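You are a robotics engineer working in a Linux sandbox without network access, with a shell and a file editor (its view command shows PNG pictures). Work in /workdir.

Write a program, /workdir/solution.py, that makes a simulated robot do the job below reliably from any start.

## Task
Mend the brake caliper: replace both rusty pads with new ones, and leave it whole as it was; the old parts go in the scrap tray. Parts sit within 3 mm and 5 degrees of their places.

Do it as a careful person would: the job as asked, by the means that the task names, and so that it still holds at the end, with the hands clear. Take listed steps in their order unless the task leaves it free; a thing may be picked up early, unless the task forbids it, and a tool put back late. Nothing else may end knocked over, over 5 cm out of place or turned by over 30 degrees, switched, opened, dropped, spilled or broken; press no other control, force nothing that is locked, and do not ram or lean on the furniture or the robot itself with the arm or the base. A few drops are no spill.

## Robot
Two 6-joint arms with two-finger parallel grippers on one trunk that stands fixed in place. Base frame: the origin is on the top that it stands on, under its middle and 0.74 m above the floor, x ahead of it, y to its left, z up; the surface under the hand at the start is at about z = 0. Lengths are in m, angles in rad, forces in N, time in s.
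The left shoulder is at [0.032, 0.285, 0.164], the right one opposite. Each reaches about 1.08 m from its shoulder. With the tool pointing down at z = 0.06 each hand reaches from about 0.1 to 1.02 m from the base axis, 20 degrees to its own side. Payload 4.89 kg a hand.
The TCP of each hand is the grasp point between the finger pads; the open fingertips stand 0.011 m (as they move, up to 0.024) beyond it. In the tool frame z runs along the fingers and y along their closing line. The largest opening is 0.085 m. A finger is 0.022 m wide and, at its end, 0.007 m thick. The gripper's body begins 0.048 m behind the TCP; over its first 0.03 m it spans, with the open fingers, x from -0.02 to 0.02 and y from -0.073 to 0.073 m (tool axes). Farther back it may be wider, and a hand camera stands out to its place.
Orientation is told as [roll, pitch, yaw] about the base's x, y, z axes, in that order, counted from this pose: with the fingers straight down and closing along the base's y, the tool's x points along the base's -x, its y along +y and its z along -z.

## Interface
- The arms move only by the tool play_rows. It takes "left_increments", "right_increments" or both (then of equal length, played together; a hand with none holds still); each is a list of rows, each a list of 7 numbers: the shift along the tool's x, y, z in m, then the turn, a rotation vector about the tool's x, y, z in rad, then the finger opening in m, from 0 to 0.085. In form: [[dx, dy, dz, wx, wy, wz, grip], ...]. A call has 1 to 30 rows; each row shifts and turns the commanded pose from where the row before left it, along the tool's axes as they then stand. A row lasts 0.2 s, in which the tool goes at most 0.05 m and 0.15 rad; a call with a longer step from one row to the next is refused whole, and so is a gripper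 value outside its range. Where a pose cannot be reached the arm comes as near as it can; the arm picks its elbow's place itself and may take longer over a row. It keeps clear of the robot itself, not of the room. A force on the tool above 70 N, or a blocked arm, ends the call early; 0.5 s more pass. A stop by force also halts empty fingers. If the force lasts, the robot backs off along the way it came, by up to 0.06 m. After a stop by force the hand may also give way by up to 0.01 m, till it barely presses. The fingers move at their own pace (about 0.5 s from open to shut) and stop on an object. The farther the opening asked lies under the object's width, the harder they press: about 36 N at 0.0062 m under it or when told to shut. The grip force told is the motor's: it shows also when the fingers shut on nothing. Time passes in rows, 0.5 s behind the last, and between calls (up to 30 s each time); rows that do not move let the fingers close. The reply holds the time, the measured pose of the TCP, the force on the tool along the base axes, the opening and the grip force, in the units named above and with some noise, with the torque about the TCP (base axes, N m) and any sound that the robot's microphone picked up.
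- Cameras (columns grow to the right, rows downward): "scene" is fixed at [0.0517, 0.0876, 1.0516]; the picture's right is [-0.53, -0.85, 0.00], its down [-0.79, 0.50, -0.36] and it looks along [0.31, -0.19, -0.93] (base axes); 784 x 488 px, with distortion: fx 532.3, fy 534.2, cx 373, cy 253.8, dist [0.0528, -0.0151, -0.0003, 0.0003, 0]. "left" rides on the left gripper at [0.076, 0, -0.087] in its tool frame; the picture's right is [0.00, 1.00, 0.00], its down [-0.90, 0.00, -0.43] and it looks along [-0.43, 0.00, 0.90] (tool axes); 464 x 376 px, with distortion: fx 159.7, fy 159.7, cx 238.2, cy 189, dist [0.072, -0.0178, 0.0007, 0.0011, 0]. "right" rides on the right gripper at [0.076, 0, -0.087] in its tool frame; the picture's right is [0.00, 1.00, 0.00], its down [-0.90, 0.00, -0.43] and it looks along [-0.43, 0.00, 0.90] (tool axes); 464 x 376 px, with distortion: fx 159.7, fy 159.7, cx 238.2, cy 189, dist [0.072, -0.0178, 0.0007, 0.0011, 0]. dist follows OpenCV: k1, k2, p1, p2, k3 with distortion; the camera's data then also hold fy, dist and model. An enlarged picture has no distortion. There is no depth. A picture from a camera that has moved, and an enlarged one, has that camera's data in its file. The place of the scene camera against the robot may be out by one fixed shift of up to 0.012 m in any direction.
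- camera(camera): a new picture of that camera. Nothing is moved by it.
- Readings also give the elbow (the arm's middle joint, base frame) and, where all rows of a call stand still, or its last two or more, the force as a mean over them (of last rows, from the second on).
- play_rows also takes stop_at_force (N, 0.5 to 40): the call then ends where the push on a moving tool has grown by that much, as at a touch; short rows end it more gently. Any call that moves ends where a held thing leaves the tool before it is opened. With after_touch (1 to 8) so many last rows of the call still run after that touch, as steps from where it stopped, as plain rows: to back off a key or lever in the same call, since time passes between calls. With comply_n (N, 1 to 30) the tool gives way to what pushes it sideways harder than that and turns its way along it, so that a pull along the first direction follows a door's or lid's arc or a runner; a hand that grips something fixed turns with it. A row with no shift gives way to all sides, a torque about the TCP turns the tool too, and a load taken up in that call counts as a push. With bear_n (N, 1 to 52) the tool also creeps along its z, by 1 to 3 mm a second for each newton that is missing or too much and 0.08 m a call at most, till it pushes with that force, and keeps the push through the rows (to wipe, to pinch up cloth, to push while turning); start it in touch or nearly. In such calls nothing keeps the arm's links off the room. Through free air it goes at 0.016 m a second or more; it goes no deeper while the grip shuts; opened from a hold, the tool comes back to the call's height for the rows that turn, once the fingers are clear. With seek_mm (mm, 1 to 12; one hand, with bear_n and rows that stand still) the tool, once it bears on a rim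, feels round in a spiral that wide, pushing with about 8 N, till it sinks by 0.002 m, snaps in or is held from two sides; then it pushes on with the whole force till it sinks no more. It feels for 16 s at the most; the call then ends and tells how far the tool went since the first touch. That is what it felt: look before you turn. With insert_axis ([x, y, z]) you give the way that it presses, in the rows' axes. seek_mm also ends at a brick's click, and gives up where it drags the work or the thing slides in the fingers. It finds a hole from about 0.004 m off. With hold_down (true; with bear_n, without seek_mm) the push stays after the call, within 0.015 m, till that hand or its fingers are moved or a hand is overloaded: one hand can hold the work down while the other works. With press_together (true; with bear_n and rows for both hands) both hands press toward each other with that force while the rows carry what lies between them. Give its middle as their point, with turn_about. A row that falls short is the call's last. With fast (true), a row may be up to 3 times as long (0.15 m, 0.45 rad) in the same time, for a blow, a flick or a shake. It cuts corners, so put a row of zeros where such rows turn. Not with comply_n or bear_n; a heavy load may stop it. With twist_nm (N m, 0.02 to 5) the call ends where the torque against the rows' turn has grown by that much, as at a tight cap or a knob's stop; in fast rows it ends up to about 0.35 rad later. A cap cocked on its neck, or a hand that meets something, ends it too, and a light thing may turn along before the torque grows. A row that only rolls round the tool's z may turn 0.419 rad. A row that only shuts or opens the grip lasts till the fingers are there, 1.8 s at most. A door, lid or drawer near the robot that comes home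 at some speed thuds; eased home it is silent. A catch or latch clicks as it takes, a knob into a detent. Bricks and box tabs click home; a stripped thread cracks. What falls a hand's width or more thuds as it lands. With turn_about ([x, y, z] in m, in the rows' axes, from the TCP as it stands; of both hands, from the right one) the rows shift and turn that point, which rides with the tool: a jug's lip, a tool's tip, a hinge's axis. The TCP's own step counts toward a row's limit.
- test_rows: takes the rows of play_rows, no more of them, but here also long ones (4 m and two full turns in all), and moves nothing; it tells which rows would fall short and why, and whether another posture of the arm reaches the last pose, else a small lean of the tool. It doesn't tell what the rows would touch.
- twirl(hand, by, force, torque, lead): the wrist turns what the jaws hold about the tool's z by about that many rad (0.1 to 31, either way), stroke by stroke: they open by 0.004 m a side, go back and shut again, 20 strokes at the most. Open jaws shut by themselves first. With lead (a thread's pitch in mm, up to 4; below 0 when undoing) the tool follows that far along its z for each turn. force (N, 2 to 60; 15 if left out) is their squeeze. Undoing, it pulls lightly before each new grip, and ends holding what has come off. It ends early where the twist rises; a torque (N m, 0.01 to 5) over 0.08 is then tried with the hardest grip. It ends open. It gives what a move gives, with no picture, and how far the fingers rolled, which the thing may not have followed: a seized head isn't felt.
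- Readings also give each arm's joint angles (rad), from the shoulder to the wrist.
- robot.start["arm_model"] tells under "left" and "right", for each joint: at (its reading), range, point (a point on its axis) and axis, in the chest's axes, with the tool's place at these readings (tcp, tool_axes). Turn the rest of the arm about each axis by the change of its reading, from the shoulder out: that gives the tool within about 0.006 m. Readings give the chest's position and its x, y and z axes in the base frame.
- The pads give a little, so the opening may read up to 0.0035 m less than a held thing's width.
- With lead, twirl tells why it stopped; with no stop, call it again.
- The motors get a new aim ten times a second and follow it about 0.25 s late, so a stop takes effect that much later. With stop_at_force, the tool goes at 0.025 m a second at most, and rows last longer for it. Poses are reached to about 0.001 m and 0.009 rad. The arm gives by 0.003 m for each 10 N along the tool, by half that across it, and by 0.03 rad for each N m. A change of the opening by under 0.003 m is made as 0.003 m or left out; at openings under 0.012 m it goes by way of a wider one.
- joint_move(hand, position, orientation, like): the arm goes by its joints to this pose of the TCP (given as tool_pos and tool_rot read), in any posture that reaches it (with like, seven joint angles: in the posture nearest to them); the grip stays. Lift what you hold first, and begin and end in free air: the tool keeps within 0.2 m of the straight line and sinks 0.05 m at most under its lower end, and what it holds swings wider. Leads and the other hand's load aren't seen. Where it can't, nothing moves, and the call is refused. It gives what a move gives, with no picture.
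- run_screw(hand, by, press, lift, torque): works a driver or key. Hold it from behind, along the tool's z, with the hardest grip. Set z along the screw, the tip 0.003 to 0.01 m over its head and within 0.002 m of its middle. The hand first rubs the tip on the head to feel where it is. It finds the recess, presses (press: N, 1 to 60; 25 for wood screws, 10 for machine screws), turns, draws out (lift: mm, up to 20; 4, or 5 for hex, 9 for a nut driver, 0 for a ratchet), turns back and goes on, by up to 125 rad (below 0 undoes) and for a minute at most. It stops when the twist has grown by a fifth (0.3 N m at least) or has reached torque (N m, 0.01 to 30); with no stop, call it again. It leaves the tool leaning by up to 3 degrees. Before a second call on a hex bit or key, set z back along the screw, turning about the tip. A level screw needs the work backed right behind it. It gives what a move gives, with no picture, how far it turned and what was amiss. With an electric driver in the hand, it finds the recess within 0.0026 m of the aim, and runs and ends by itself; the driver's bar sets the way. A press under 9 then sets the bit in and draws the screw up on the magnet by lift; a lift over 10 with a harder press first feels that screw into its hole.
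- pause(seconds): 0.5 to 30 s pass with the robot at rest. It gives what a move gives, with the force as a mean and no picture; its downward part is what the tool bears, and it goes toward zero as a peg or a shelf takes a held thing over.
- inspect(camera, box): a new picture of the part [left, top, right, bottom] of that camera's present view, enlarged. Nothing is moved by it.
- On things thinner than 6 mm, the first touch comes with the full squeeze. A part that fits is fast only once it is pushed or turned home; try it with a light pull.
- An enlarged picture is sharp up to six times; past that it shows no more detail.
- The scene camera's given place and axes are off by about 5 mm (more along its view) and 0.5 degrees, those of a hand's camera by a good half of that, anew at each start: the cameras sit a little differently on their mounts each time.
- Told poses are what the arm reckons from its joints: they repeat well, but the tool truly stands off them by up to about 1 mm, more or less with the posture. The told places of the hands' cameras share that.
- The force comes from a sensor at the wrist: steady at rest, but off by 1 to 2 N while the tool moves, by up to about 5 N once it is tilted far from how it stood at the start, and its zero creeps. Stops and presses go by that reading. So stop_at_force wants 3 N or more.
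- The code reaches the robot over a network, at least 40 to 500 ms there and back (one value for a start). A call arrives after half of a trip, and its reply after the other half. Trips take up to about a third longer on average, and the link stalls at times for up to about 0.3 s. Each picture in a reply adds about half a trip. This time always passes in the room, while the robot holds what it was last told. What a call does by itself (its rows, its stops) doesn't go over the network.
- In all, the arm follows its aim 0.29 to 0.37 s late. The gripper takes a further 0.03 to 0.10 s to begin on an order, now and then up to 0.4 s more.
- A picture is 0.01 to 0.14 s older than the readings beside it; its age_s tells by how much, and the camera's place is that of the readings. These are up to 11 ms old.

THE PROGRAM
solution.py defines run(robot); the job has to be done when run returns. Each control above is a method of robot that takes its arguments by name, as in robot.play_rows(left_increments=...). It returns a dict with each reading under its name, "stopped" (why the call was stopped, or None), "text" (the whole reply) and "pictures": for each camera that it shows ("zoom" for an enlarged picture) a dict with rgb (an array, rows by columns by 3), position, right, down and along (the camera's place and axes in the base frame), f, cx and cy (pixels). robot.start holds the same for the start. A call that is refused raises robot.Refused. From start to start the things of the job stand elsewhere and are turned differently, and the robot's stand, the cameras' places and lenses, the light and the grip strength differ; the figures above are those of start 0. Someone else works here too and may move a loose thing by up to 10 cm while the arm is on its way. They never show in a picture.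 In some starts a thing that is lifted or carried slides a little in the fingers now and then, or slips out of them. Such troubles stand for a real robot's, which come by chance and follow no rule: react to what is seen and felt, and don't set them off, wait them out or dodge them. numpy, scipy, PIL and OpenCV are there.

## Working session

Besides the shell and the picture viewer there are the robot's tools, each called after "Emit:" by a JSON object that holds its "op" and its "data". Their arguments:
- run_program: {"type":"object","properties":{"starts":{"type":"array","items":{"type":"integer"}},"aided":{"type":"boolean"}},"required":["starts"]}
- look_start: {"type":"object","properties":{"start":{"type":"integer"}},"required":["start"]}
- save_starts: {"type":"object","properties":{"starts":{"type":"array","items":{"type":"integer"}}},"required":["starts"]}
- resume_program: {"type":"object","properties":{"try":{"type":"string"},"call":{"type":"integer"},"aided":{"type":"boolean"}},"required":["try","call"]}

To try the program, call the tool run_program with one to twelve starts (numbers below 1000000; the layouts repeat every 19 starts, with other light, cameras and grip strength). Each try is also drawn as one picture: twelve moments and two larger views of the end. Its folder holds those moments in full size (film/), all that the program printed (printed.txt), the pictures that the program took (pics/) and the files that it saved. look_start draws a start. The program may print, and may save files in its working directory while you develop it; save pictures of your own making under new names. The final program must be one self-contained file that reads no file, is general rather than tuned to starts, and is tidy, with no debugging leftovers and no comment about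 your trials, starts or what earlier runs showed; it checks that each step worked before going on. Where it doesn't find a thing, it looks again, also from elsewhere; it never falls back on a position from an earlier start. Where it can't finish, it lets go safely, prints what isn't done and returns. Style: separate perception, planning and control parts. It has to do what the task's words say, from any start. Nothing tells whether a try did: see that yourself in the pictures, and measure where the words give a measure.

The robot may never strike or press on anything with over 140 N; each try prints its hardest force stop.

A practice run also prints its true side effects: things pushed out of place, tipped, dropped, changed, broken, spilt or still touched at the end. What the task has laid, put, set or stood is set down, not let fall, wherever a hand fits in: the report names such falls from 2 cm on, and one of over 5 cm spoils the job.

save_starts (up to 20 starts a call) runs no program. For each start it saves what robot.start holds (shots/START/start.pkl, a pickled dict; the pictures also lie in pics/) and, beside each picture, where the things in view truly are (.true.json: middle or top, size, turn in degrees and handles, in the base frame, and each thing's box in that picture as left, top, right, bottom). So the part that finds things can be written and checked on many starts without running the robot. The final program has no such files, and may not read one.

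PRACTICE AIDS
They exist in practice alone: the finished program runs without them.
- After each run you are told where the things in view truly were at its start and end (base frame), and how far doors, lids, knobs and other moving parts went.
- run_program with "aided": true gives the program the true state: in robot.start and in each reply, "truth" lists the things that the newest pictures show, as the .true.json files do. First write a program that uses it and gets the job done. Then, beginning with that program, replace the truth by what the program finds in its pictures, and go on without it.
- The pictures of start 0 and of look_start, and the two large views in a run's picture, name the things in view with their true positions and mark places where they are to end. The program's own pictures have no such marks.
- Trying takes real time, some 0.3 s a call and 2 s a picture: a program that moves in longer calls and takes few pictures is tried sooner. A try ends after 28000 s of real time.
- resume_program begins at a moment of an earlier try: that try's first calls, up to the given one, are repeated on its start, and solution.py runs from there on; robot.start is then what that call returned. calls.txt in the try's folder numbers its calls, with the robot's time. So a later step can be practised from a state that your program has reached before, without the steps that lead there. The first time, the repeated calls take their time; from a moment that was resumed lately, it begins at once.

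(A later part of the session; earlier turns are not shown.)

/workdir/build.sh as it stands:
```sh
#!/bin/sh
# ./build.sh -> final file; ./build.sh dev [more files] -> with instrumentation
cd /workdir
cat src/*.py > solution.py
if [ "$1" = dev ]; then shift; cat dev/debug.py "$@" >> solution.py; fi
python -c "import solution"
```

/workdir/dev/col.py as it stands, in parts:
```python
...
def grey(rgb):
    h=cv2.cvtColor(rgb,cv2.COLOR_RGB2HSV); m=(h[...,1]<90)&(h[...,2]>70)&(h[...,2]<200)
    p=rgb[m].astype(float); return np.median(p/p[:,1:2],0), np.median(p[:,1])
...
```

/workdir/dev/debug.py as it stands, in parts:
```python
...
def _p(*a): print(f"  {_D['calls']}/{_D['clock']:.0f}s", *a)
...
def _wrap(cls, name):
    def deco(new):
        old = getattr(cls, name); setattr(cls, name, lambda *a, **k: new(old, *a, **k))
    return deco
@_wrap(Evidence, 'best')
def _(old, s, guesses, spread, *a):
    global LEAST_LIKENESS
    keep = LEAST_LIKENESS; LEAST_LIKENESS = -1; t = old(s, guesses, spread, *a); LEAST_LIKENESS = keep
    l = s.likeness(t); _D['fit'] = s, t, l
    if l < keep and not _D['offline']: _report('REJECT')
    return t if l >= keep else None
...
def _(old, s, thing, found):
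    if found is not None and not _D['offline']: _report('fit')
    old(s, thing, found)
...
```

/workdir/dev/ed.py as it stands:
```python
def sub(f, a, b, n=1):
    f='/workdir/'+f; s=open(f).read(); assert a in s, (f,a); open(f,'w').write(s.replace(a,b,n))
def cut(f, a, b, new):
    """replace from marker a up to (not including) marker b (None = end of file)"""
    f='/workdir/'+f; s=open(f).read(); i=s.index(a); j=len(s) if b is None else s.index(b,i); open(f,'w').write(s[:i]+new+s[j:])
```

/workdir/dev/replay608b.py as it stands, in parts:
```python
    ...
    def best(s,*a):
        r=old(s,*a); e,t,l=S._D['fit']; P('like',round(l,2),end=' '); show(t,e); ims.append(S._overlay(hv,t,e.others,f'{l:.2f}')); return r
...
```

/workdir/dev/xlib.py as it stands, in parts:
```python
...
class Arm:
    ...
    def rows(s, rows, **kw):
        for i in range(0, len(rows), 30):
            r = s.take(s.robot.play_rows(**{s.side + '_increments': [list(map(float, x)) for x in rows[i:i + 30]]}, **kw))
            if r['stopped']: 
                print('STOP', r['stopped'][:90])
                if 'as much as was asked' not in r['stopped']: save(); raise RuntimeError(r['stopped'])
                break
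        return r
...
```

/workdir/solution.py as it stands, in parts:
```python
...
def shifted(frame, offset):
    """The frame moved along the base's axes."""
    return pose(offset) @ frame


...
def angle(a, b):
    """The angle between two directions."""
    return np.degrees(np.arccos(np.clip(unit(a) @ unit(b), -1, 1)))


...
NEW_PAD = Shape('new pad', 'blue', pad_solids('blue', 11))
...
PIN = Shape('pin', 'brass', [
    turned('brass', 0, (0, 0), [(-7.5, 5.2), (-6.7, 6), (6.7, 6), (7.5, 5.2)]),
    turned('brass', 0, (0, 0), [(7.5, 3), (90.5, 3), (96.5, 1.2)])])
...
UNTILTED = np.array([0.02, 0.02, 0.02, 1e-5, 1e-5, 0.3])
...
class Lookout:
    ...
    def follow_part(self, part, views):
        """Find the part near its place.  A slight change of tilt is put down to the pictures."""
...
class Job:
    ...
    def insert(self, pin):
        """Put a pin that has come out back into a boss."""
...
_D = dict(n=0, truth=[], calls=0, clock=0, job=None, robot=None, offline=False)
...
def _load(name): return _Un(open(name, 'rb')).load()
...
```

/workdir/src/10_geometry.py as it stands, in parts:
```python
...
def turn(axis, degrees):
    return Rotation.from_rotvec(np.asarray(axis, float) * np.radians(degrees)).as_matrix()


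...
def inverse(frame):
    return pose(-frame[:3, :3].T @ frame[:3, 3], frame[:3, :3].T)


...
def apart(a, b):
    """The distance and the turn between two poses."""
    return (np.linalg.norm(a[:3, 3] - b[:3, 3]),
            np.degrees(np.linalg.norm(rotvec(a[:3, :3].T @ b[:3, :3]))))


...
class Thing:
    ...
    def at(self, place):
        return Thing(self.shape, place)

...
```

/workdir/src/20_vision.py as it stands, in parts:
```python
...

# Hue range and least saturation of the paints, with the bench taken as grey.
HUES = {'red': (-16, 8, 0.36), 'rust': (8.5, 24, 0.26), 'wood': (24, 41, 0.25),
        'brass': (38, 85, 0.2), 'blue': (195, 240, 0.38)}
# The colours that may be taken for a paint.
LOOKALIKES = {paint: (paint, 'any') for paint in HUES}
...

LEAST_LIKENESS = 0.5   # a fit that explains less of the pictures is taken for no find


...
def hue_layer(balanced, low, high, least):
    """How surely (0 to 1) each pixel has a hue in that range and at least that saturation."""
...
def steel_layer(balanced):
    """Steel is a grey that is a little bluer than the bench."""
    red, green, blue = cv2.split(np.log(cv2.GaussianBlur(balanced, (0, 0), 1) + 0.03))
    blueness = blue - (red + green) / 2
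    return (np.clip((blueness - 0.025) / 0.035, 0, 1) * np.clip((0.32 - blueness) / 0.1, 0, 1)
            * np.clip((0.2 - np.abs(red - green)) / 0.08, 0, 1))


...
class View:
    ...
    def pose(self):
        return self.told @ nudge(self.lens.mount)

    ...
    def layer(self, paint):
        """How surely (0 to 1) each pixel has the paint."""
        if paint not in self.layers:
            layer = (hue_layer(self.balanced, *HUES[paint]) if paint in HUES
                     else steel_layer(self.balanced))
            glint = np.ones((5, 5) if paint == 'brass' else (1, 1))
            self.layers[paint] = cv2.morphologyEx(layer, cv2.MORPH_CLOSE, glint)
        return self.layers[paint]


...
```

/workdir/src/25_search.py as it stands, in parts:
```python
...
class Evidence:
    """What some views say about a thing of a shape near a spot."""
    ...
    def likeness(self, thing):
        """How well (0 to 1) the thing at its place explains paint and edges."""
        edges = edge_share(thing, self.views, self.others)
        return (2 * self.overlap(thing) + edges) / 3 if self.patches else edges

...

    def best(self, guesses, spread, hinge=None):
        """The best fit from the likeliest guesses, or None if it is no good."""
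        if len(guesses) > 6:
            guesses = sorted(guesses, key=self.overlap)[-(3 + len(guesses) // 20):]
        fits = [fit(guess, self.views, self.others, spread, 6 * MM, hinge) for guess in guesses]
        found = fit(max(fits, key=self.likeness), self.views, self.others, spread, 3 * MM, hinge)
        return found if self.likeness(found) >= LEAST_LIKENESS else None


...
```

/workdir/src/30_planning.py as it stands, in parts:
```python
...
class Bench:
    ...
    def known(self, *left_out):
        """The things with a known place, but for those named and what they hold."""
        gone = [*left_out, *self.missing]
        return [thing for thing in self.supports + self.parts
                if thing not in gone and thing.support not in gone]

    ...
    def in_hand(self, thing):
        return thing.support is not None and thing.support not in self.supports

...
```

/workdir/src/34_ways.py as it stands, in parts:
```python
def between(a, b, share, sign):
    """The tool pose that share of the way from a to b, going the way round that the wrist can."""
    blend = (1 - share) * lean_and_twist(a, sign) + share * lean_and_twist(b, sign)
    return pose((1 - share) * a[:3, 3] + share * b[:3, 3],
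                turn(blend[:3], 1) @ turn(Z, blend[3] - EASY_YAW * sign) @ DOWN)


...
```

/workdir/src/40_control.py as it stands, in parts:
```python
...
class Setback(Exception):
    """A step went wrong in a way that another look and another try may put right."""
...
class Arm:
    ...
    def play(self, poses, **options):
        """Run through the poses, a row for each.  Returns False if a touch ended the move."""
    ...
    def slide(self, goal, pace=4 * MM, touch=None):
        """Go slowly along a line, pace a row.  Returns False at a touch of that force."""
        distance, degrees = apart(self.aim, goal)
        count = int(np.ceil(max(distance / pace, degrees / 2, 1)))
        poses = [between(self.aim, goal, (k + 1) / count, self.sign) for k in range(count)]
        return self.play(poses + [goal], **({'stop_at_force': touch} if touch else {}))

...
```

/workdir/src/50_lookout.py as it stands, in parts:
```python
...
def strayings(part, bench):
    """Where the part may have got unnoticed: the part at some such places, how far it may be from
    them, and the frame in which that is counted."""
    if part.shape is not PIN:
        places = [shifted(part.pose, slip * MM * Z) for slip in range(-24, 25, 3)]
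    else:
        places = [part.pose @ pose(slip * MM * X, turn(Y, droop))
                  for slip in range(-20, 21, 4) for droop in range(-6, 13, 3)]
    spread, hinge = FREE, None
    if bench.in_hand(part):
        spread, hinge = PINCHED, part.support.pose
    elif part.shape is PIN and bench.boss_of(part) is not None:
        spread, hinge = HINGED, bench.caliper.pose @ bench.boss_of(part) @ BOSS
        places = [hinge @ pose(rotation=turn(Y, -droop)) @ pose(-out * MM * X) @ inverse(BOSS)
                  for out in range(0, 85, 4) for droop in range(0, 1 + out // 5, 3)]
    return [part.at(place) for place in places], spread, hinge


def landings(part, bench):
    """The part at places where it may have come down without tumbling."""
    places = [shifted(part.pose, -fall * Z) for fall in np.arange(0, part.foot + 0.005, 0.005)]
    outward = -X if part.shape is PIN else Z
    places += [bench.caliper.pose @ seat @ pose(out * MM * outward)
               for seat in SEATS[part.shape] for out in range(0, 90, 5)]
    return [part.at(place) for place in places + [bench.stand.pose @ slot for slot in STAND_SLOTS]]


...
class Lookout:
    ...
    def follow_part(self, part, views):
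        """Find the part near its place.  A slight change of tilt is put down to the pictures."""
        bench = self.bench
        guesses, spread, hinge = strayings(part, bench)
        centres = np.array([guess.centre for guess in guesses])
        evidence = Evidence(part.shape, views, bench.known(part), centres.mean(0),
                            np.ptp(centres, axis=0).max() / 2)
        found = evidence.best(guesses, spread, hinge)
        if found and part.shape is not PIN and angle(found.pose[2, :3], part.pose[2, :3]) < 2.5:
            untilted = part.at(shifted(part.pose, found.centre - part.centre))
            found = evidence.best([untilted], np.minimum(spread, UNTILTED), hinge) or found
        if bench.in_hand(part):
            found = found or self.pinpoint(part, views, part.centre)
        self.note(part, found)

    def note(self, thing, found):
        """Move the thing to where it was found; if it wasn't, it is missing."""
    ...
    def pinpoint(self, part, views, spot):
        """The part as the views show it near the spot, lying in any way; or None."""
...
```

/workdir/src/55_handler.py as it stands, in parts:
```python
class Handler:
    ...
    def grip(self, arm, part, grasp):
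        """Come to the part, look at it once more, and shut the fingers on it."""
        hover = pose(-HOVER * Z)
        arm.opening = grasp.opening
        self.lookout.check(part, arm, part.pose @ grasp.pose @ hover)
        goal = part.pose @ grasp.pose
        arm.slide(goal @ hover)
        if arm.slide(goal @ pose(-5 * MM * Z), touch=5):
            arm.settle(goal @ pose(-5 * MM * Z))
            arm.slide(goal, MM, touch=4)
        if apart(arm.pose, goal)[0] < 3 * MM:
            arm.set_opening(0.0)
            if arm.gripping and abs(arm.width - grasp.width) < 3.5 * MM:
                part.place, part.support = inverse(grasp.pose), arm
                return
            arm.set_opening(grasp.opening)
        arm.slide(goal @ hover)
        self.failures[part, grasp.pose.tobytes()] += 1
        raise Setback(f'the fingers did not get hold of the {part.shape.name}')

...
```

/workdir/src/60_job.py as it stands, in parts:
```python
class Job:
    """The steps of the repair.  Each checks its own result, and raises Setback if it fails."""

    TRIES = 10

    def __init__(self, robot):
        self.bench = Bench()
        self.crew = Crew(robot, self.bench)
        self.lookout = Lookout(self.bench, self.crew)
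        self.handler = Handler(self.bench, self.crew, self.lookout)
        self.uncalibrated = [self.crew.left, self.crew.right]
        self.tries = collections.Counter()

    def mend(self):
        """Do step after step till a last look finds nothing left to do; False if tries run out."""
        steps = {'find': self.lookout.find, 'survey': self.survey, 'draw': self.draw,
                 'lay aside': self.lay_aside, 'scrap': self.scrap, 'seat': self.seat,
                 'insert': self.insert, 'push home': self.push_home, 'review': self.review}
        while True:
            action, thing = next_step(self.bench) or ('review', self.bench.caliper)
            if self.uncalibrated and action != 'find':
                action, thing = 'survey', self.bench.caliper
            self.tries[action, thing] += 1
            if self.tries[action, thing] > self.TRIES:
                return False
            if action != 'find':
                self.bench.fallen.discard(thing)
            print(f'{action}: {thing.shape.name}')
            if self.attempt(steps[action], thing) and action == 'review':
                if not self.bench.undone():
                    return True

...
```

```bash
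cd /workdir && cp -r src bak/src_039 && PYTHONPATH=dev:$PYTHONPATH python - <<'E'
from ed import *
sub('src/20_vision.py', "LEAST_LIKENESS = 0.5   # a fit that explains less of the pictures is taken for no find\n",
 "LEAST_LIKENESS = 0.5   # a fit that explains less of the pictures is taken for no find\n"
 "FELT_LIKENESS = 0.3    # this much will do for a part that the fingers feel as well\n")
sub('src/25_search.py', "def best(self, guesses, spread, hinge=None):", "def best(self, guesses, spread, hinge=None, least=LEAST_LIKENESS):")
sub('src/25_search.py', "return found if self.likeness(found) >= LEAST_LIKENESS else None", "return found if self.likeness(found) >= least else None")
sub('src/50_lookout.py', '''def landings(part, bench):''', '''def swings(part):
    """The held part in all the ways in which it may have turned and slid between the fingers."""
    pivot, slips = part.support.pose @ pose(0.012 * Z), (-0.011, 0, 0.011)
    return [part.at(pivot @ pose((x, 0, z), turn(Y, swing)) @ inverse(pivot) @ part.pose)
            for swing, x, z in itertools.product(range(0, 360, 8), slips, slips)]


def landings(part, bench):''')
sub('src/50_lookout.py', '''        if bench.in_hand(part):
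            found = found or self.pinpoint(part, views, part.centre)
''', '''        if not found and bench.in_hand(part):
            evidence = Evidence(part.shape, views, bench.known(part), part.centre, 0.04)
            found = evidence.best(guesses + swings(part), spread, hinge, FELT_LIKENESS)
''')
sub('src/55_handler.py', '''        goal = part.pose @ grasp.pose
        arm.slide(goal @ hover)
        if arm.slide(goal @ pose''', '''        goal = part.pose @ grasp.pose
        distance, degrees = apart(arm.aim, goal @ hover)
        if distance > 0.025 or degrees > 20:
            raise Setback(f'the {part.shape.name} has moved too far for the grasp that was planned')
        arm.slide(goal @ hover)
        if arm.slide(goal @ pose''')
sub('src/60_job.py', '''    TRIES = 10
''', '''    TRIES = 12           # of each step
    TRIES_PER_HOLD = 3   # then a part that is still in the hand is laid aside, and taken afresh
''')
sub('src/60_job.py', '''        while True:
            action, thing''', '''        held_for = 0
        while True:
            action, thing''')
sub('src/60_job.py', '''            if action != 'find':
                self.bench.fallen''', '''            held_for = held_for + 1 if self.bench.in_hand(thing) else 0
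            if held_for >= self.TRIES_PER_HOLD:
                action, held_for = 'lay aside', 0
            if action != 'find':
                self.bench.fallen''')
sub('dev/debug.py', '''def _(old, s, guesses, spread, *a):
    global LEAST_LIKENESS
    keep = LEAST_LIKENESS; LEAST_LIKENESS = -1; t = old(s, guesses, spread, *a); LEAST_LIKENESS = keep
''', '''def _(old, s, guesses, spread, hinge=None, keep=LEAST_LIKENESS):
    t = old(s, guesses, spread, hinge, -1)
''')
E
./build.sh dev && time python dev/replay608b.py; grep -h -B1 -A1 "REJECT" runs/03[0-9]*/log.txt | cut -c1-130 | grep -v '^--' | head -60; ls runs/*/case_*pinpoint.pkl | wc -l
```

```text
[ 180.5 -142.9    9.2] x-axis [-0.02 -0.01  1.  ] z [ 0.19 -0.98 -0.01] ov 0.86 edge 0.78 foot 0.4
0.076 5.625 [12.4  0.  30. ] [-1.  0. -0.] (np.float64(0.0021329383884991647), np.float64(0.7464148037018213))
[ 183.5 -143.6    8.8] x-axis [-0.02 -0.01  1.  ] z [ 0.19 -0.98 -0.01] ov 0.87 edge 0.77 foot -0.0
0.076 5.625 [12.4  0.  30. ] [-1.  0. -0.] (np.float64(0.002914875609847681), np.float64(0.8582035305462921))
(np.float64(0.0007244916857573763), np.float64(0.2633792576256972))
expected [ 3.00000000e-01 -3.46944695e-18  2.60000000e-01] [-0.    0.71  0.71]
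like 0.48 [300.    0.  259.8] x-axis [0.   0.71 0.7 ] z [ 0.   -0.7   0.71] ov 0.41 edge 0.62 foot 221.8
like 0.6 [300.    2.7 241.2] x-axis [ 0.   -0.72 -0.69] z [-0.    0.69 -0.72] ov 0.60 edge 0.61 foot 210.6
[52 37 47] [2.7976407e+02 3.1452245e-01 2.1348952e-01]
[48 34 45] [2.7665945e+02 3.4705365e-01 2.0378293e-01]
[51 41 50] [2.6456415e+02 2.9178473e-01 2.2593522e-01]
[51 49 57] [236.03476      0.2717453    0.25837794]
  472/959s fit scrap v2 0.98/0.98 [-21.5 256.6 0] [0 0 -1.6] err [1.7 1 0] y-91 t0
  472/959s REJECT rusty v2 0.28/0.35 [26.7 211.7 9] [-5.1 -93.7 2.8] err [-21.2 1.4 -0.6] y89 t90
  the rusty pad is not where it was expected
  the left hand has lost what it held
  154/416s REJECT scrap v1 0.24/0.24 [192.7 -101.8 0] [0 0 169.3] 
  156/426s FLY from [600 290 380] [0 0 0 55]
  the left hand has lost what it held
  160/437s REJECT scrap v1 0.25/0.25 [204.7 -27.8 0] [0 0 169] 
  162/441s REJECT scrap v1 0.15/0.15 [-21.1 -207.7 0] [0 0 0] 
  164/446s REJECT scrap v1 0.15/0.15 [116.6 -228 0] [0 0 169.8] 
  the scrap tray is nowhere to be seen
seat: anti-rattle plate
  268/664s REJECT anti-rattle v2 0.00/0.00 [-220.1 82.8 21.1] [-0.2 -0.8 91.3] 
  the anti-rattle plate is not where it was expected
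  166/361s fit scrap v2 0.99/0.99 [-14.1 255.8 0] [0 0 0] 
  166/361s REJECT rusty v2 0.20/0.43 [28 203.9 12.2] [-6.6 -104.1 2.9] 
  the rusty pad is not where it was expected
find: rusty pad
  197/423s REJECT rusty v3 0.54/0.68 [21.1 -2.2 55.8] [-1.3 3 0.5] 
  203/436s fit rusty v3 0.63/0.84 [25.8 -0.1 50.6] [3.4 0 -179.9] 
39
real	0m6.177s
user	0m6.612s
sys	0m0.092s
```

```bash
cd /workdir && PYTHONPATH=dev:$PYTHONPATH python - <<'E'
from ed import *
sub('src/20_vision.py', """# Hue range and least saturation of the paints, with the bench taken as grey.
HUES = {'red': (-16, 8, 0.36), 'rust': (8.5, 24, 0.26), 'wood': (24, 41, 0.25),
        'brass': (38, 85, 0.2), 'blue': (195, 240, 0.38)}
""", """# Hue ranges and least saturations of the paints, with the bench taken as grey.  Blue turns purple
# where its light comes from the red caliper.
HUES = {'red': [(-16, 8, 0.36)], 'rust': [(8.5, 24, 0.26)], 'wood': [(24, 41, 0.25)],
        'brass': [(38, 85, 0.2)], 'blue': [(195, 240, 0.38), (230, 315, 0.24)]}
""")
sub('src/20_vision.py', """            layer = (hue_layer(self.balanced, *HUES[paint]) if paint in HUES
                     else steel_layer(self.balanced))
""", """            layer = (np.max([hue_layer(self.balanced, *hues) for hues in HUES[paint]], axis=0)
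                     if paint in HUES else steel_layer(self.balanced))
""")
sub('src/50_lookout.py', "range(0, 360, 8), slips", "range(-96, 97, 8), slips")
sub('src/50_lookout.py', '"""The held part in all the ways in which it may have turned and slid between the fingers."""', '"""The held part as it may have swung and slid between the fingers, short of turning over."""')
E
./build.sh dev && python dev/replay608b.py | tail -6; ls runs/*/case_*follow_part.pkl | cut -d/ -f2 | sort | uniq -c | awk '{printf "%s:%s ",$2,$1}'; du -sh runs
```

```text
like 0.82 [300.   -0.  259.6] x-axis [0.   0.72 0.7 ] z [ 0.   -0.7   0.72] ov 0.76 edge 0.93 foot 221.4
like 0.74 [300.   -0.4 260.1] x-axis [0.   0.71 0.71] z [-0.   -0.71  0.71] ov 0.73 edge 0.76 foot 222.3
[52 37 47] [2.7976407e+02 3.1452245e-01 2.1348952e-01]
[48 34 45] [2.7665945e+02 3.4705365e-01 2.0378293e-01]
[51 41 50] [2.6456415e+02 2.9178473e-01 2.2593522e-01]
[51 49 57] [236.03476      0.2717453    0.25837794]
015_start0:8 015_start2:8 015_start4:24 015_start7:76 015_start8:10 016_start101:7 016_start102:8 016_start103:8 016_start104:7 016_start105:8 016_start106:13 016_start107:7 016_start7:6 017_start0:32 017_start101:40 017_start104:32 017_start107:34 017_start3:10 017_start4:34 017_start7:38 018_start101:3 018_start107:2 018_start7:2 021_start101:2 024_start101:46 024_start3:40 025_start101:21 026_start201:6 027_start201:20 029_start202:23 029_start211:4 030_start301:15 030_start302:32 030_start303:32 030_start305:32 030_start306:32 030_start307:15 030_start309:32 030_start312:32 030_start313:42 030_start317:32 033_start313:3 034_start301:32 034_start306:32 034_start307:33 034_start313:43 035_start400:33 035_start401:32 035_start402:32 035_start403:46 035_start404:32 035_start405:32 035_start406:32 035_start407:33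 035_start408:32 035_start409:32 036_start400:31 036_start408:37 036_start410:32 036_start411:32 036_start412:37 036_start413:46 036_start414:41 036_start415:32 036_start416:33 036_start417:32 036_start418:32 037_start411:7 038_start413:34 038_start500:32 038_start501:41 038_start502:34 038_start503:32 038_start504:32 038_start505:32 038_start506:37 038_start507:32 038_start508:32 038_start509:34 038_start510:32 040_start608:32 6.0G	runs
```

```bash
cd /workdir && cat > dev/reg_blue.py <<'E'
import glob, numpy as np, solution as S
from solution import *
P=S._print
S._D['offline']=True; S._D['robot']=object()
new=HUES['blue']; rows=[]
for f in sorted(glob.glob('runs/03[5-9]_*/case_*follow_part.pkl')+glob.glob('runs/04*/case_*follow_part.pkl')):
    out=[]
    for hues in (new[:1],new):
        HUES['blue']=hues
        try: look,thing,views,a,truth=S._load(f)
        except Exception as e: break
        if thing.shape is not NEW_PAD: break
        kind='hand' if look.bench.in_hand(thing) else thing.support.shape.name if thing.support else 'bench'
        try: look.follow_part(thing,views)
        except Setback: pass
        e,t,l=S._D['fit']; out.append((t,l))
    if len(out)==2:
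        d=np.linalg.norm(out[0][0].centre-out[1][0].centre)*1e3; r=apart(out[0][0].pose,out[1][0].pose)[1]
        rows.append((kind,d,r,out[0][1],out[1][1]))
        if d>0.35 or r>0.6 or abs(out[0][1]-out[1][1])>0.08 or out[1][1]<0.62: P(f[5:32],kind,f'{d:.2f}mm {r:.2f}deg {out[0][1]:.2f}->{out[1][1]:.2f}')
for k in set(r[0] for r in rows):
    a=np.array([r[1:] for r in rows if r[0]==k]); P(k,len(a),a.mean(0).round(3),a.min(0).round(2))
E
time python dev/reg_blue.py
```

```text
035_start400/case_286_follo caliper 1.80mm 3.09deg 0.87->0.79
035_start401/case_231_follo caliper 12.97mm 11.35deg 0.86->0.61
035_start404/case_230_follo caliper 4.13mm 6.60deg 0.84->0.76
035_start406/case_235_follo caliper 0.12mm 0.20deg 0.89->0.80
035_start407/case_243_follo caliper 5.75mm 9.19deg 0.87->0.76
035_start407/case_411_follo caliper 1.68mm 2.51deg 0.88->0.84
035_start408/case_264_follo caliper 0.10mm 0.19deg 0.89->0.79
035_start409/case_228_follo caliper 13.68mm 4.55deg 0.87->0.62
036_start400/case_191_follo hand 0.44mm 0.00deg 0.89->0.94
036_start410/case_232_follo caliper 0.03mm 0.04deg 0.89->0.81
036_start411/case_395_follo caliper 1.78mm 2.57deg 0.87->0.85
036_start412/case_293_follo caliper 5.35mm 8.56deg 0.90->0.77
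036_start416/case_256_follo caliper 0.04mm 0.06deg 0.86->0.78
036_start418/case_242_follo caliper 4.76mm 8.76deg 0.75->0.77
038_start502/case_243_follo caliper 0.03mm 0.07deg 0.89->0.80
038_start503/case_218_follo hand 0.35mm 0.00deg 0.94->0.94
038_start503/case_230_follo caliper 8.12mm 12.87deg 0.85->0.70
038_start503/case_386_follo caliper 0.37mm 0.07deg 0.85->0.85
038_start505/case_228_follo caliper 1.38mm 2.62deg 0.86->0.77
038_start506/case_291_follo caliper 0.10mm 0.21deg 0.87->0.78
038_start507/case_232_follo caliper 0.06mm 0.08deg 0.87->0.79
038_start509/case_287_follo caliper 0.14mm 0.26deg 0.87->0.78
038_start510/case_199_follo caliper 1.04mm 2.55deg 0.95->0.92
040_start608/case_221_follo hand 0.79mm 2.61deg 0.90->0.90
040_start608/case_252_follo caliper 8.03mm 13.23deg 0.89->0.80
caliper 148 [0.514 0.629 0.878 0.838] [0.   0.   0.75 0.61]
hand 69 [0.052 0.04  0.903 0.9  ] [0.   0.   0.82 0.82]
pad stand 69 [0.02  0.005 0.886 0.893] [0.   0.   0.79 0.81]
real	2m39.480s
user	3m28.328s
sys	0m2.455s
```

```bash
cd /workdir && cp bak/src_039/20_vision.py src/20_vision.py && PYTHONPATH=dev:$PYTHONPATH python - <<'E'
from ed import *
sub('src/20_vision.py', "LEAST_LIKENESS = 0.5   # a fit that explains less of the pictures is taken for no find\n",
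 "LEAST_LIKENESS = 0.5   # a fit that explains less of the pictures is taken for no find\n"
 "FELT_LIKENESS = 0.3    # this much will do for a part that the fingers feel as well\n")
E
./build.sh dev && python dev/replay608b.py | tail -6 | head -2
cat > dev/reg_swing.py <<'E'
# in-hand looks with a wrong belief (swung / slid): is the true pose recovered?
import glob, numpy as np, solution as S, time
from solution import *
P=S._print
S._D['offline']=True; S._D['robot']=object()
rng=np.random.default_rng(1); n=bad=rej=0
fs=sorted(glob.glob('runs/029_*/case_*follow_part.pkl')+glob.glob('runs/03[0-9]_*/case_*follow_part.pkl')); rng.shuffle(fs); t0=time.time()
for f in fs:
    if time.time()-t0>420: break
    try: look,thing,views,a,truth=S._load(f)
    except Exception: continue
    if not look.bench.in_hand(thing): continue
    try: look.follow_part(thing,views)
    except (Setback,AttributeError): P('orig fails',f); continue
    true=thing.at(thing.pose); l0=S._D['fit'][2]
    sw=rng.uniform(-60,60); sl=rng.uniform(-.008,.008,2)
    piv=pose(0.012*Z); thing.place=piv@pose((sl[0],0,sl[1]),turn(Y,sw))@inverse(piv)@thing.place
    n+=1
    try: look.follow_part(thing,views)
    except Setback: rej+=1; P('rej',f[5:27],thing.shape.name,round(sw)); continue
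    d=np.linalg.norm(true.centre-thing.centre)*1e3; r=apart(true.pose,thing.pose)[1]
    if d>1.5 or r>3: bad+=1; P(f[5:27],thing.shape.name,f'swing {sw:.0f}: {d:.1f}mm {r:.1f}deg like {S._D["fit"][2]:.2f} (true {l0:.2f})')
P(n,bad,rej)
E
python dev/reg_swing.py
```

```text
like 0.48 [300.    0.  259.8] x-axis [0.   0.71 0.7 ] z [ 0.   -0.7   0.71] ov 0.41 edge 0.62 foot 221.8
like 0.49 [300.    0.  259.8] x-axis [0.   0.71 0.7 ] z [ 0.   -0.7   0.71] ov 0.43 edge 0.62 foot 221.8
038_start413/case_188_ new pad swing 48: 4.3mm 31.9deg like 0.59 (true 0.86)
030_start305/case_246_ anti-rattle plate swing -4: 0.2mm 3.8deg like 0.85 (true 0.87)
038_start504/case_251_ anti-rattle plate swing -37: 2.7mm 23.1deg like 0.75 (true 0.86)
036_start418/case_187_ new pad swing -50: 1.9mm 2.5deg like 0.87 (true 0.87)
038_start510/case_248_ anti-rattle plate swing 29: 8.7mm 28.7deg like 0.56 (true 0.84)
038_start502/case_265_ anti-rattle plate swing 35: 0.6mm 13.1deg like 0.71 (true 0.80)
035_start405/case_219_ new pad swing -36: 6.8mm 14.0deg like 0.73 (true 0.91)
034_start313/case_215_ new pad swing 53: 0.7mm 33.2deg like 0.59 (true 0.88)
038_start501/case_258_ new pad swing 51: 5.5mm 44.8deg like 0.72 (true 0.92)
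034_start307/case_198_ new pad swing 54: 1.5mm 33.8deg like 0.60 (true 0.92)
030_start313/case_275_ anti-rattle plate swing -57: 20.4mm 56.6deg like 0.56 (true 0.84)
035_start407/case_204_ new pad swing 51: 2.0mm 32.8deg like 0.61 (true 0.87)
034_start306/case_217_ new pad swing 44: 7.6mm 26.0deg like 0.76 (true 0.92)
035_start409/case_216_ new pad swing -49: 7.2mm 54.4deg like 0.64 (true 0.91)
036_start410/case_190_ new pad swing 45: 4.3mm 27.1deg like 0.66 (true 0.86)
036_start414/case_259_ anti-rattle plate swing 30: 0.5mm 7.1deg like 0.76 (true 0.81)
036_start408/case_300_ anti-rattle plate swing 17: 8.0mm 2.6deg like 0.71 (true 0.81)
036_start408/case_239_ new pad swing -56: 2.9mm 62.7deg like 0.73 (true 0.93)
034_start301/case_258_ anti-rattle plate swing -48: 5.4mm 41.1deg like 0.67 (true 0.83)
030_start307/case_221_ new pad swing -52: 6.4mm 51.8deg like 0.62 (true 0.94)
030_start307/case_192_ new pad swing 22: 2.2mm 3.2deg like 0.82 (true 0.92)
034_start313/case_274_ anti-rattle plate swing -34: 3.2mm 31.6deg like 0.57 (true 0.81)
034_start307/case_289_ anti-rattle plate swing 44: 10.0mm 13.9deg like 0.56 (true 0.91)
036_start416/case_275_ anti-rattle plate swing -36: 1.7mm 20.5deg like 0.57 (true 0.72)
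038_start503/case_218_ new pad swing 51: 4.4mm 21.8deg like 0.79 (true 0.94)
036_start413/case_248_ anti-rattle plate swing -4: 0.2mm 3.7deg like 0.91 (true 0.91)
035_start401/case_219_ new pad swing -32: 16.9mm 27.1deg like 0.50 (true 0.93)
035_start406/case_252_ anti-rattle plate swing 55: 3.9mm 44.0deg like 0.52 (true 0.89)
036_start408/case_332_ anti-rattle plate swing 56: 9.3mm 29.5deg like 0.64 (true 0.91)
036_start418/case_261_ anti-rattle plate swing -42: 23.1mm 54.8deg like 0.58 (true 0.88)
035_start408/case_283_ anti-rattle plate swing -51: 5.0mm 28.7deg like 0.73 (true 0.84)
038_start505/case_245_ anti-rattle plate swing -48: 17.4mm 43.1deg like 0.57 (true 0.91)
038_start501/case_286_ anti-rattle plate swing -48: 19.1mm 51.3deg like 0.62 (true 0.86)
036_start418/case_231_ new pad swing 53: 2.2mm 33.2deg like 0.70 (true 0.93)
036_start417/case_190_ new pad swing 49: 1.1mm 31.4deg like 0.60 (true 0.85)
034_start307/case_229_ new pad swing -46: 6.9mm 55.4deg like 0.60 (true 0.95)
038_start507/case_190_ new pad swing 46: 1.2mm 26.1deg like 0.61 (true 0.91)
035_start409/case_245_ anti-rattle plate swing -54: 5.4mm 30.2deg like 0.70 (true 0.89)
036_start408/case_316_ anti-rattle plate swing 49: 6.3mm 40.2deg like 0.50 (true 0.90)
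035_start404/case_247_ anti-rattle plate swing -50: 10.9mm 40.7deg like 0.63 (true 0.84)
038_start500/case_221_ new pad swing 49: 6.7mm 30.3deg like 0.74 (true 0.90)
038_start507/case_220_ new pad swing 55: 5.0mm 49.0deg like 0.72 (true 0.91)
038_start504/case_226_ new pad swing -46: 12.1mm 46.3deg like 0.60 (true 0.92)
038_start500/case_191_ new pad swing 34: 1.5mm 18.2deg like 0.66 (true 0.90)
035_start402/case_222_ new pad swing -38: 1.6mm 1.7deg like 0.91 (true 0.92)
030_start317/case_190_ new pad swing 57: 6.0mm 32.6deg like 0.58 (true 0.88)
038_start502/case_231_ new pad swing -57: 4.2mm 57.2deg like 0.66 (true 0.91)
145 47 0
```

```bash
cd /workdir && cp solution.py /tmp/sol_prev.py && PYTHONPATH=dev:$PYTHONPATH python - <<'E'
from ed import *
cut('src/50_lookout.py', "        found = evidence.best(guesses, spread, hinge)\n", "        self.note(part, found)", '''        if bench.in_hand(part):
            found = evidence.best(guesses + swings(part), spread, hinge, FELT_LIKENESS)
        else:
            found = evidence.best(guesses, spread, hinge)
        if found and part.shape is not PIN and angle(found.pose[2, :3], part.pose[2, :3]) < 2.5:
            untilted = part.at(shifted(part.pose, found.centre - part.centre))
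            found = evidence.best([untilted], np.minimum(spread, UNTILTED), hinge) or found
''')
E
./build.sh dev
cat > dev/reg_swing2.py <<'E'
import glob, sys, numpy as np, solution as S, time
sys.path.insert(0,'/tmp'); import sol_prev as O
from solution import *
P=S._print
for M in (S,O): M._D['offline']=True; M._D['robot']=object()
rng=np.random.default_rng(1); n=bad=rej=0; nom=[]
fs=sorted(glob.glob('runs/029_*/case_*follow_part.pkl')+glob.glob('runs/03[0-9]_*/case_*follow_part.pkl')); rng.shuffle(fs); t0=time.time()
for f in fs:
    if time.time()-t0>540: break
    try: look,thing,views,a,truth=O._load(f)
    except Exception: continue
    if not look.bench.in_hand(thing): continue
    look.follow_part(thing,views); true=thing.at(thing.pose); l0=O._D['fit'][2]
    look,thing,views,a,truth=S._load(f); before=thing.pose; t1=time.time(); look.follow_part(thing,views); dt=time.time()-t1
    d=np.linalg.norm(true.centre-thing.centre)*1e3; r=apart(true.pose,thing.pose)[1]; nom.append((d,r,dt))
    if d>0.5 or r>1: P('NOMINAL',f[5:27],thing.shape.name,f'{d:.1f}mm {r:.1f}deg like {S._D["fit"][2]:.2f} (old {l0:.2f}) old swing {apart(before,true.pose)[1]:.1f} new {apart(before,thing.pose)[1]:.1f}')
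    sw=rng.uniform(-60,60); sl=rng.uniform(-.008,.008,2)
    piv=pose(0.012*Z); thing.place=piv@pose((sl[0],0,sl[1]),turn(Y,sw))@inverse(piv)@thing.place
    n+=1
    try: look.follow_part(thing,views)
    except Setback: rej+=1; P('rej',f[5:27],thing.shape.name,round(sw)); continue
    d=np.linalg.norm(true.centre-thing.centre)*1e3; r=apart(true.pose,thing.pose)[1]
    if d>1.5 or r>4: bad+=1; P(f[5:27],thing.shape.name,f'swing {sw:.0f}: {d:.1f}mm {r:.1f}deg like {S._D["fit"][2]:.2f} (true {l0:.2f})')
P(n,bad,rej,np.mean(nom,0))
E
python dev/reg_swing2.py
```

```text
NOMINAL 036_start418/case_187_ new pad 2.1mm 3.3deg like 0.87 (old 0.87) old swing 3.3 new 0.0
036_start418/case_187_ new pad swing -50: 2.2mm 3.0deg like 0.86 (true 0.87)
NOMINAL 038_start502/case_265_ anti-rattle plate 0.3mm 2.5deg like 0.80 (old 0.80) old swing 2.5 new 0.0
145 1 0 [0.03353242 0.04484496 0.8664055 ]
```

```bash
cd /workdir && cat > dev/x_flip.py <<'E'
_F = dict(flip=1, drop=1, first=None)
@_wrap(Handler, 'lift')
def _(old, s, arm, part, grasp):
    old(s, arm, part, grasp)
    if part.shape is NEW_PAD and _F['flip']:
        _F['flip'] = 0; _F['first'] = part; part.place = part.place @ pose(rotation=turn(Z, 180)); _p('DROP flipped belief')
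@_wrap(Arm, 'fly')
def _(old, s, corners):
    load = _D['job'].crew.load(s)
    if load is not None and load.shape is NEW_PAD and load is not _F['first'] and _F['drop'] and apart(s.aim, corners[-1])[0] > 0.12:
        _F['drop'] = 0
        share = np.random.default_rng(int(_D['clock'] * 10)).uniform(0.15, 0.8)
        old(s, [corners[0], between(corners[0], corners[1], share, s.sign)])
        _p('DROP', load.shape.name, share); s.opening = s.width + 0.012; s.play([s.aim] * 3); s.opening = 0.0
        raise Setback('dropped')
    old(s, corners)
E
./build.sh dev dev/x_flip.py
```

```text
(no output)
```

Emit:
{"op": "run_program", "data": {"starts": [608,602,600,609,603,605], "aided": true}}

```text
start 608: the program ran to its end; ended at 1392 s after 582 calls; force stops 0; side effects: none; picture: runs/041_start608/film.png
truly, at the start (base frame, m): new blue pad middle [0.224, -0.282, 0.054], turned -126.0 degrees; new blue pad middle [0.177, -0.247, 0.054], turned 54.0 degrees; anti-rattle plate middle [0.33, -0.01, 0.123], turned -90.0 degrees; retaining pin middle [0.324, 0.016, 0.119], turned -90.0 degrees; retaining pin middle [0.324, -0.036, 0.119], turned -90.0 degrees; rusty pad middle [0.353, -0.01, 0.096], turned -90.0 degrees; rusty pad middle [0.307, -0.01, 0.096], turned 90.0 degrees; scrap tray inside top [0.315, 0.245, 0.004], turned -90.0 degrees; leaflet middle [0.583, 0.084, 0.133], turned -91.0 degrees; four-piston caliper middle [0.33, -0.01, 0.065], turned -90.0 degrees; scrap tray middle [0.315, 0.245, 0.014], turned -90.0 degrees
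truly, at the end (base frame, m): new blue pad middle [0.313, -0.009, 0.096], turned 90.0 degrees; new blue pad middle [0.349, -0.01, 0.096], turned -90.0 degrees; anti-rattle plate middle [0.331, -0.009, 0.123], turned -91.0 degrees; retaining pin middle [0.325, 0.017, 0.12], turned -90.0 degrees; retaining pin middle [0.325, -0.035, 0.12], turned -90.0 degrees; rusty pad middle [0.35, 0.287, 0.012], turned -1.0 degrees; rusty pad middle [0.287, 0.218, 0.008], turned 178.0 degrees; scrap tray inside top [0.315, 0.245, 0.004], turned -90.0 degrees; leaflet middle [0.583, 0.084, 0.133], turned -91.0 degrees
the new pad does not go in | the robot refused: row 11 steps farther than a row can; noth | the robot refused: row 11 steps farther than a row can; noth | the new pad is not where it was expected | dropped | The caliper is mended.

start 602: the program ran to its end; ended at 842 s after 373 calls; force stops 0; side effects: none; picture: runs/041_start602/film.png
truly, at the start (base frame, m): new blue pad middle [0.308, -0.295, 0.054], turned -113.0 degrees; new blue pad middle [0.254, -0.272, 0.054], turned 67.0 degrees; anti-rattle plate middle [0.33, -0.06, 0.123], turned -90.0 degrees; retaining pin middle [0.324, -0.034, 0.119], turned -90.0 degrees; retaining pin middle [0.324, -0.086, 0.119], turned -90.0 degrees; rusty pad middle [0.353, -0.06, 0.096], turned -90.0 degrees; rusty pad middle [0.307, -0.06, 0.096], turned 90.0 degrees; scrap tray inside top [0.315, 0.195, 0.004], turned -90.0 degrees; leaflet middle [0.556, -0.068, 0.133], turned -87.0 degrees; four-piston caliper middle [0.33, -0.06, 0.065], turned -90.0 degrees; scrap tray middle [0.315, 0.195, 0.014], turned -90.0 degrees
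truly, at the end (base frame, m): new blue pad middle [0.348, -0.06, 0.096], turned -90.0 degrees; new blue pad middle [0.312, -0.059, 0.096], turned 90.0 degrees; anti-rattle plate middle [0.14, 0.07, 0.011], turned 0.0 degrees; retaining pin middle [0.248, -0.033, 0.118], turned -91.0 degrees; retaining pin middle [0.247, -0.084, 0.116], turned -91.0 degrees; rusty pad middle [0.283, 0.227, 0.011], turned 0.0 degrees; rusty pad middle [0.347, 0.163, 0.008], turned 180.0 degrees; scrap tray inside top [0.315, 0.195, 0.004], turned -90.0 degrees; leaflet middle [0.556, -0.068, 0.133], turned -87.0 degrees
the right arm stopped in row 23 (right hand): the held thing | dropped | the robot refused: row 11 steps farther than a row can; noth | the robot refused: row 11 steps farther than a row can; noth | the robot refused: row 11 steps farther than a row can; noth | The job could not be finished and checked.

start 600: the program ran to its end; ended at 592 s after 303 calls; force stops 0; side effects: none; picture: runs/041_start600/film.png
truly, at the start (base frame, m): new blue pad middle [0.348, -0.238, 0.054], turned -62.0 degrees; new blue pad middle [0.296, -0.265, 0.054], turned 118.0 degrees; anti-rattle plate middle [0.33, -0.01, 0.123], turned -90.0 degrees; retaining pin middle [0.324, 0.016, 0.119], turned -90.0 degrees; retaining pin middle [0.324, -0.036, 0.119], turned -90.0 degrees; rusty pad middle [0.353, -0.01, 0.096], turned -90.0 degrees; rusty pad middle [0.307, -0.01, 0.096], turned 90.0 degrees; scrap tray inside top [0.315, 0.245, 0.004], turned -90.0 degrees; leaflet middle [0.583, -0.031, 0.133], turned -91.0 degrees; firing order chart middle [0.911, -0.01, 0.133], turned 90.0 degrees; four-piston caliper middle [0.33, -0.01, 0.065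], turned -90.0 degrees; scrap tray middle [0.315, 0.245, 0.014], turned -90.0 degrees; pad stand middle [0.322, -0.252, 0.017], turned -62.0 degrees
truly, at the end (base frame, m): new blue pad middle [0.348, -0.238, 0.054], turned -62.0 degrees; new blue pad middle [0.137, 0.129, 0.008], turned 90.0 degrees; anti-rattle plate middle [0.161, -0.129, 0.011], turned 0.0 degrees; retaining pin middle [0.247, 0.016, 0.118], turned -89.0 degrees; retaining pin middle [0.249, -0.035, 0.117], turned -90.0 degrees; rusty pad middle [0.349, 0.285, 0.012], turned -1.0 degrees; rusty pad middle [0.286, 0.222, 0.008], turned 180.0 degrees; scrap tray inside top [0.315, 0.245, 0.004], turned -90.0 degrees; leaflet middle [0.583, -0.031, 0.133], turned -91.0 degrees
the robot refused: row 14 steps farther than a row can; noth | the new pad does not go in | the new pad does not go in | there is no clear way for the left arm | there is no clear way for the left arm | The job could not be finished and checked.

start 609: the program ran to its end; ended at 802 s after 391 calls; force stops 0; side effects: none; picture: runs/041_start609/film.png
truly, at the start (base frame, m): new blue pad middle [0.304, -0.315, 0.054], turned -73.0 degrees; new blue pad middle [0.249, -0.332, 0.054], turned 107.0 degrees; anti-rattle plate middle [0.33, -0.06, 0.123], turned -90.0 degrees; retaining pin middle [0.324, -0.034, 0.119], turned -90.0 degrees; retaining pin middle [0.324, -0.086, 0.119], turned -90.0 degrees; rusty pad middle [0.353, -0.06, 0.096], turned -90.0 degrees; rusty pad middle [0.307, -0.06, 0.096], turned 90.0 degrees; scrap tray inside top [0.315, 0.195, 0.004], turned -90.0 degrees; leaflet middle [0.559, 0.016, 0.133], turned -100.0 degrees; four-piston caliper middle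 [0.33, -0.06, 0.065], turned -90.0 degrees; scrap tray middle [0.315, 0.195, 0.014], turned -90.0 degrees; pad stand middle [0.277, -0.324, 0.017], turned -73.0 degrees; firing order chart middle [0.911, -0.06, 0.133], turned 90.0 degrees
truly, at the end (base frame, m): new blue pad middle [0.304, -0.315, 0.054], turned -73.0 degrees; new blue pad middle [0.121, -0.149, 0.008], turned 91.0 degrees; anti-rattle plate middle [0.141, 0.07, 0.011], turned 0.0 degrees; retaining pin middle [0.247, -0.034, 0.117], turned -89.0 degrees; retaining pin middle [0.247, -0.086, 0.115], turned -90.0 degrees; rusty pad middle [0.285, 0.227, 0.008], turned 0.0 degrees; rusty pad middle [0.347, 0.162, 0.008], turned 180.0 degrees; scrap tray inside top [0.315, 0.195, 0.004], turned -90.0 degrees; leaflet middle [0.559, 0.016, 0.133], turned -100.0 degrees
the right arm stopped in row 10 (right hand): the held thing | the robot refused: row 17 steps farther than a row can; noth | the new pad does not go in | the new pad does not go in | the left arm did not get where it was sent | The job could not be finished and checked.

start 603: the program ran to its end; ended at 740 s after 347 calls; force stops 0; side effects: none; picture: runs/041_start603/film.png
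truly, at the start (base frame, m): new blue pad middle [0.381, -0.176, 0.054], turned -85.0 degrees; new blue pad middle [0.323, -0.181, 0.054], turned 95.0 degrees; anti-rattle plate middle [0.38, 0.04, 0.123], turned -90.0 degrees; retaining pin middle [0.374, 0.066, 0.119], turned -90.0 degrees; retaining pin middle [0.374, 0.014, 0.119], turned -90.0 degrees; rusty pad middle [0.403, 0.04, 0.096], turned -90.0 degrees; rusty pad middle [0.357, 0.04, 0.096], turned 90.0 degrees; scrap tray inside top [0.365, 0.295, 0.004], turned -90.0 degrees; leaflet middle [0.614, -0.029, 0.133], turned -80.0 degrees; pad stand middle [0.352, -0.178, 0.017], turned -85.0 degrees; scrap tray middle [0.365, 0.295, 0.014], turned -90.0 degrees; four-piston caliper middle [0.38, 0.04, 0.065], turned -90.0 degrees
truly, at the end (base frame, m): new blue pad middle [0.381, -0.176, 0.054], turned -85.0 degrees; new blue pad middle [0.161, 0.129, 0.008], turned 90.0 degrees; anti-rattle plate middle [0.2, -0.09, 0.011], turned 0.0 degrees; retaining pin middle [0.299, 0.066, 0.118], turned -90.0 degrees; retaining pin middle [0.298, 0.015, 0.115], turned -90.0 degrees; rusty pad middle [0.397, 0.259, 0.012], turned 0.0 degrees; rusty pad middle [0.365, 0.338, 0.008], turned 180.0 degrees; scrap tray inside top [0.365, 0.295, 0.004], turned -90.0 degrees; leaflet middle [0.614, -0.029, 0.133], turned -80.0 degrees; scrap tray middle [0.365, 0.295, 0.014], turned -90.0 degrees
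the new pad does not go in | the new pad does not go in | the new pad does not go in | there is no clear way for the left arm | there is no clear way for the left arm | The job could not be finished and checked.

start 605: the program ran to its end; ended at 534 s after 246 calls; force stops 0; side effects: none; picture: runs/041_start605/film.png
truly, at the start (base frame, m): new blue pad middle [0.281, -0.298, 0.054], turned -64.0 degrees; new blue pad middle [0.229, -0.323, 0.054], turned 116.0 degrees; anti-rattle plate middle [0.28, -0.06, 0.123], turned -90.0 degrees; retaining pin middle [0.274, -0.034, 0.119], turned -90.0 degrees; retaining pin middle [0.274, -0.086, 0.119], turned -90.0 degrees; rusty pad middle [0.303, -0.06, 0.096], turned -90.0 degrees; rusty pad middle [0.257, -0.06, 0.096], turned 90.0 degrees; scrap tray inside top [0.265, 0.195, 0.004], turned -90.0 degrees; leaflet middle [0.545, -0.095, 0.133], turned -93.0 degrees; four-piston caliper middle [0.28, -0.06, 0.065], turned -90.0 degrees; firing order chart middle [0.861, -0.06, 0.133], turned 90.0 degrees; pad stand middle [0.255, -0.311, 0.017], turned -64.0 degrees; scrap tray middle [0.265, 0.195, 0.014], turned -90.0 degrees
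truly, at the end (base frame, m): new blue pad middle [0.281, -0.298, 0.054], turned -64.0 degrees; new blue pad middle [0.229, -0.324, 0.054], turned 116.0 degrees; anti-rattle plate middle [0.12, 0.089, 0.011], turned 0.0 degrees; retaining pin middle [0.198, -0.035, 0.116], turned -89.0 degrees; retaining pin middle [0.197, -0.088, 0.114], turned -88.0 degrees; rusty pad middle [0.297, 0.224, 0.01], turned -1.0 degrees; rusty pad middle [0.236, 0.166, 0.008], turned -180.0 degrees; scrap tray inside top [0.265, 0.195, 0.004], turned -90.0 degrees; leaflet middle [0.545, -0.095, 0.133], turned -93.0 degrees
the robot refused: row 16 steps farther than a row can; noth | the robot refused: row 16 steps farther than a row can; noth | the robot refused: row 16 steps farther than a row can; noth | the robot refused: row 12 steps farther than a row can; noth | the robot refused: row 16 steps farther than a row can; noth | The job could not be finished and checked.
```

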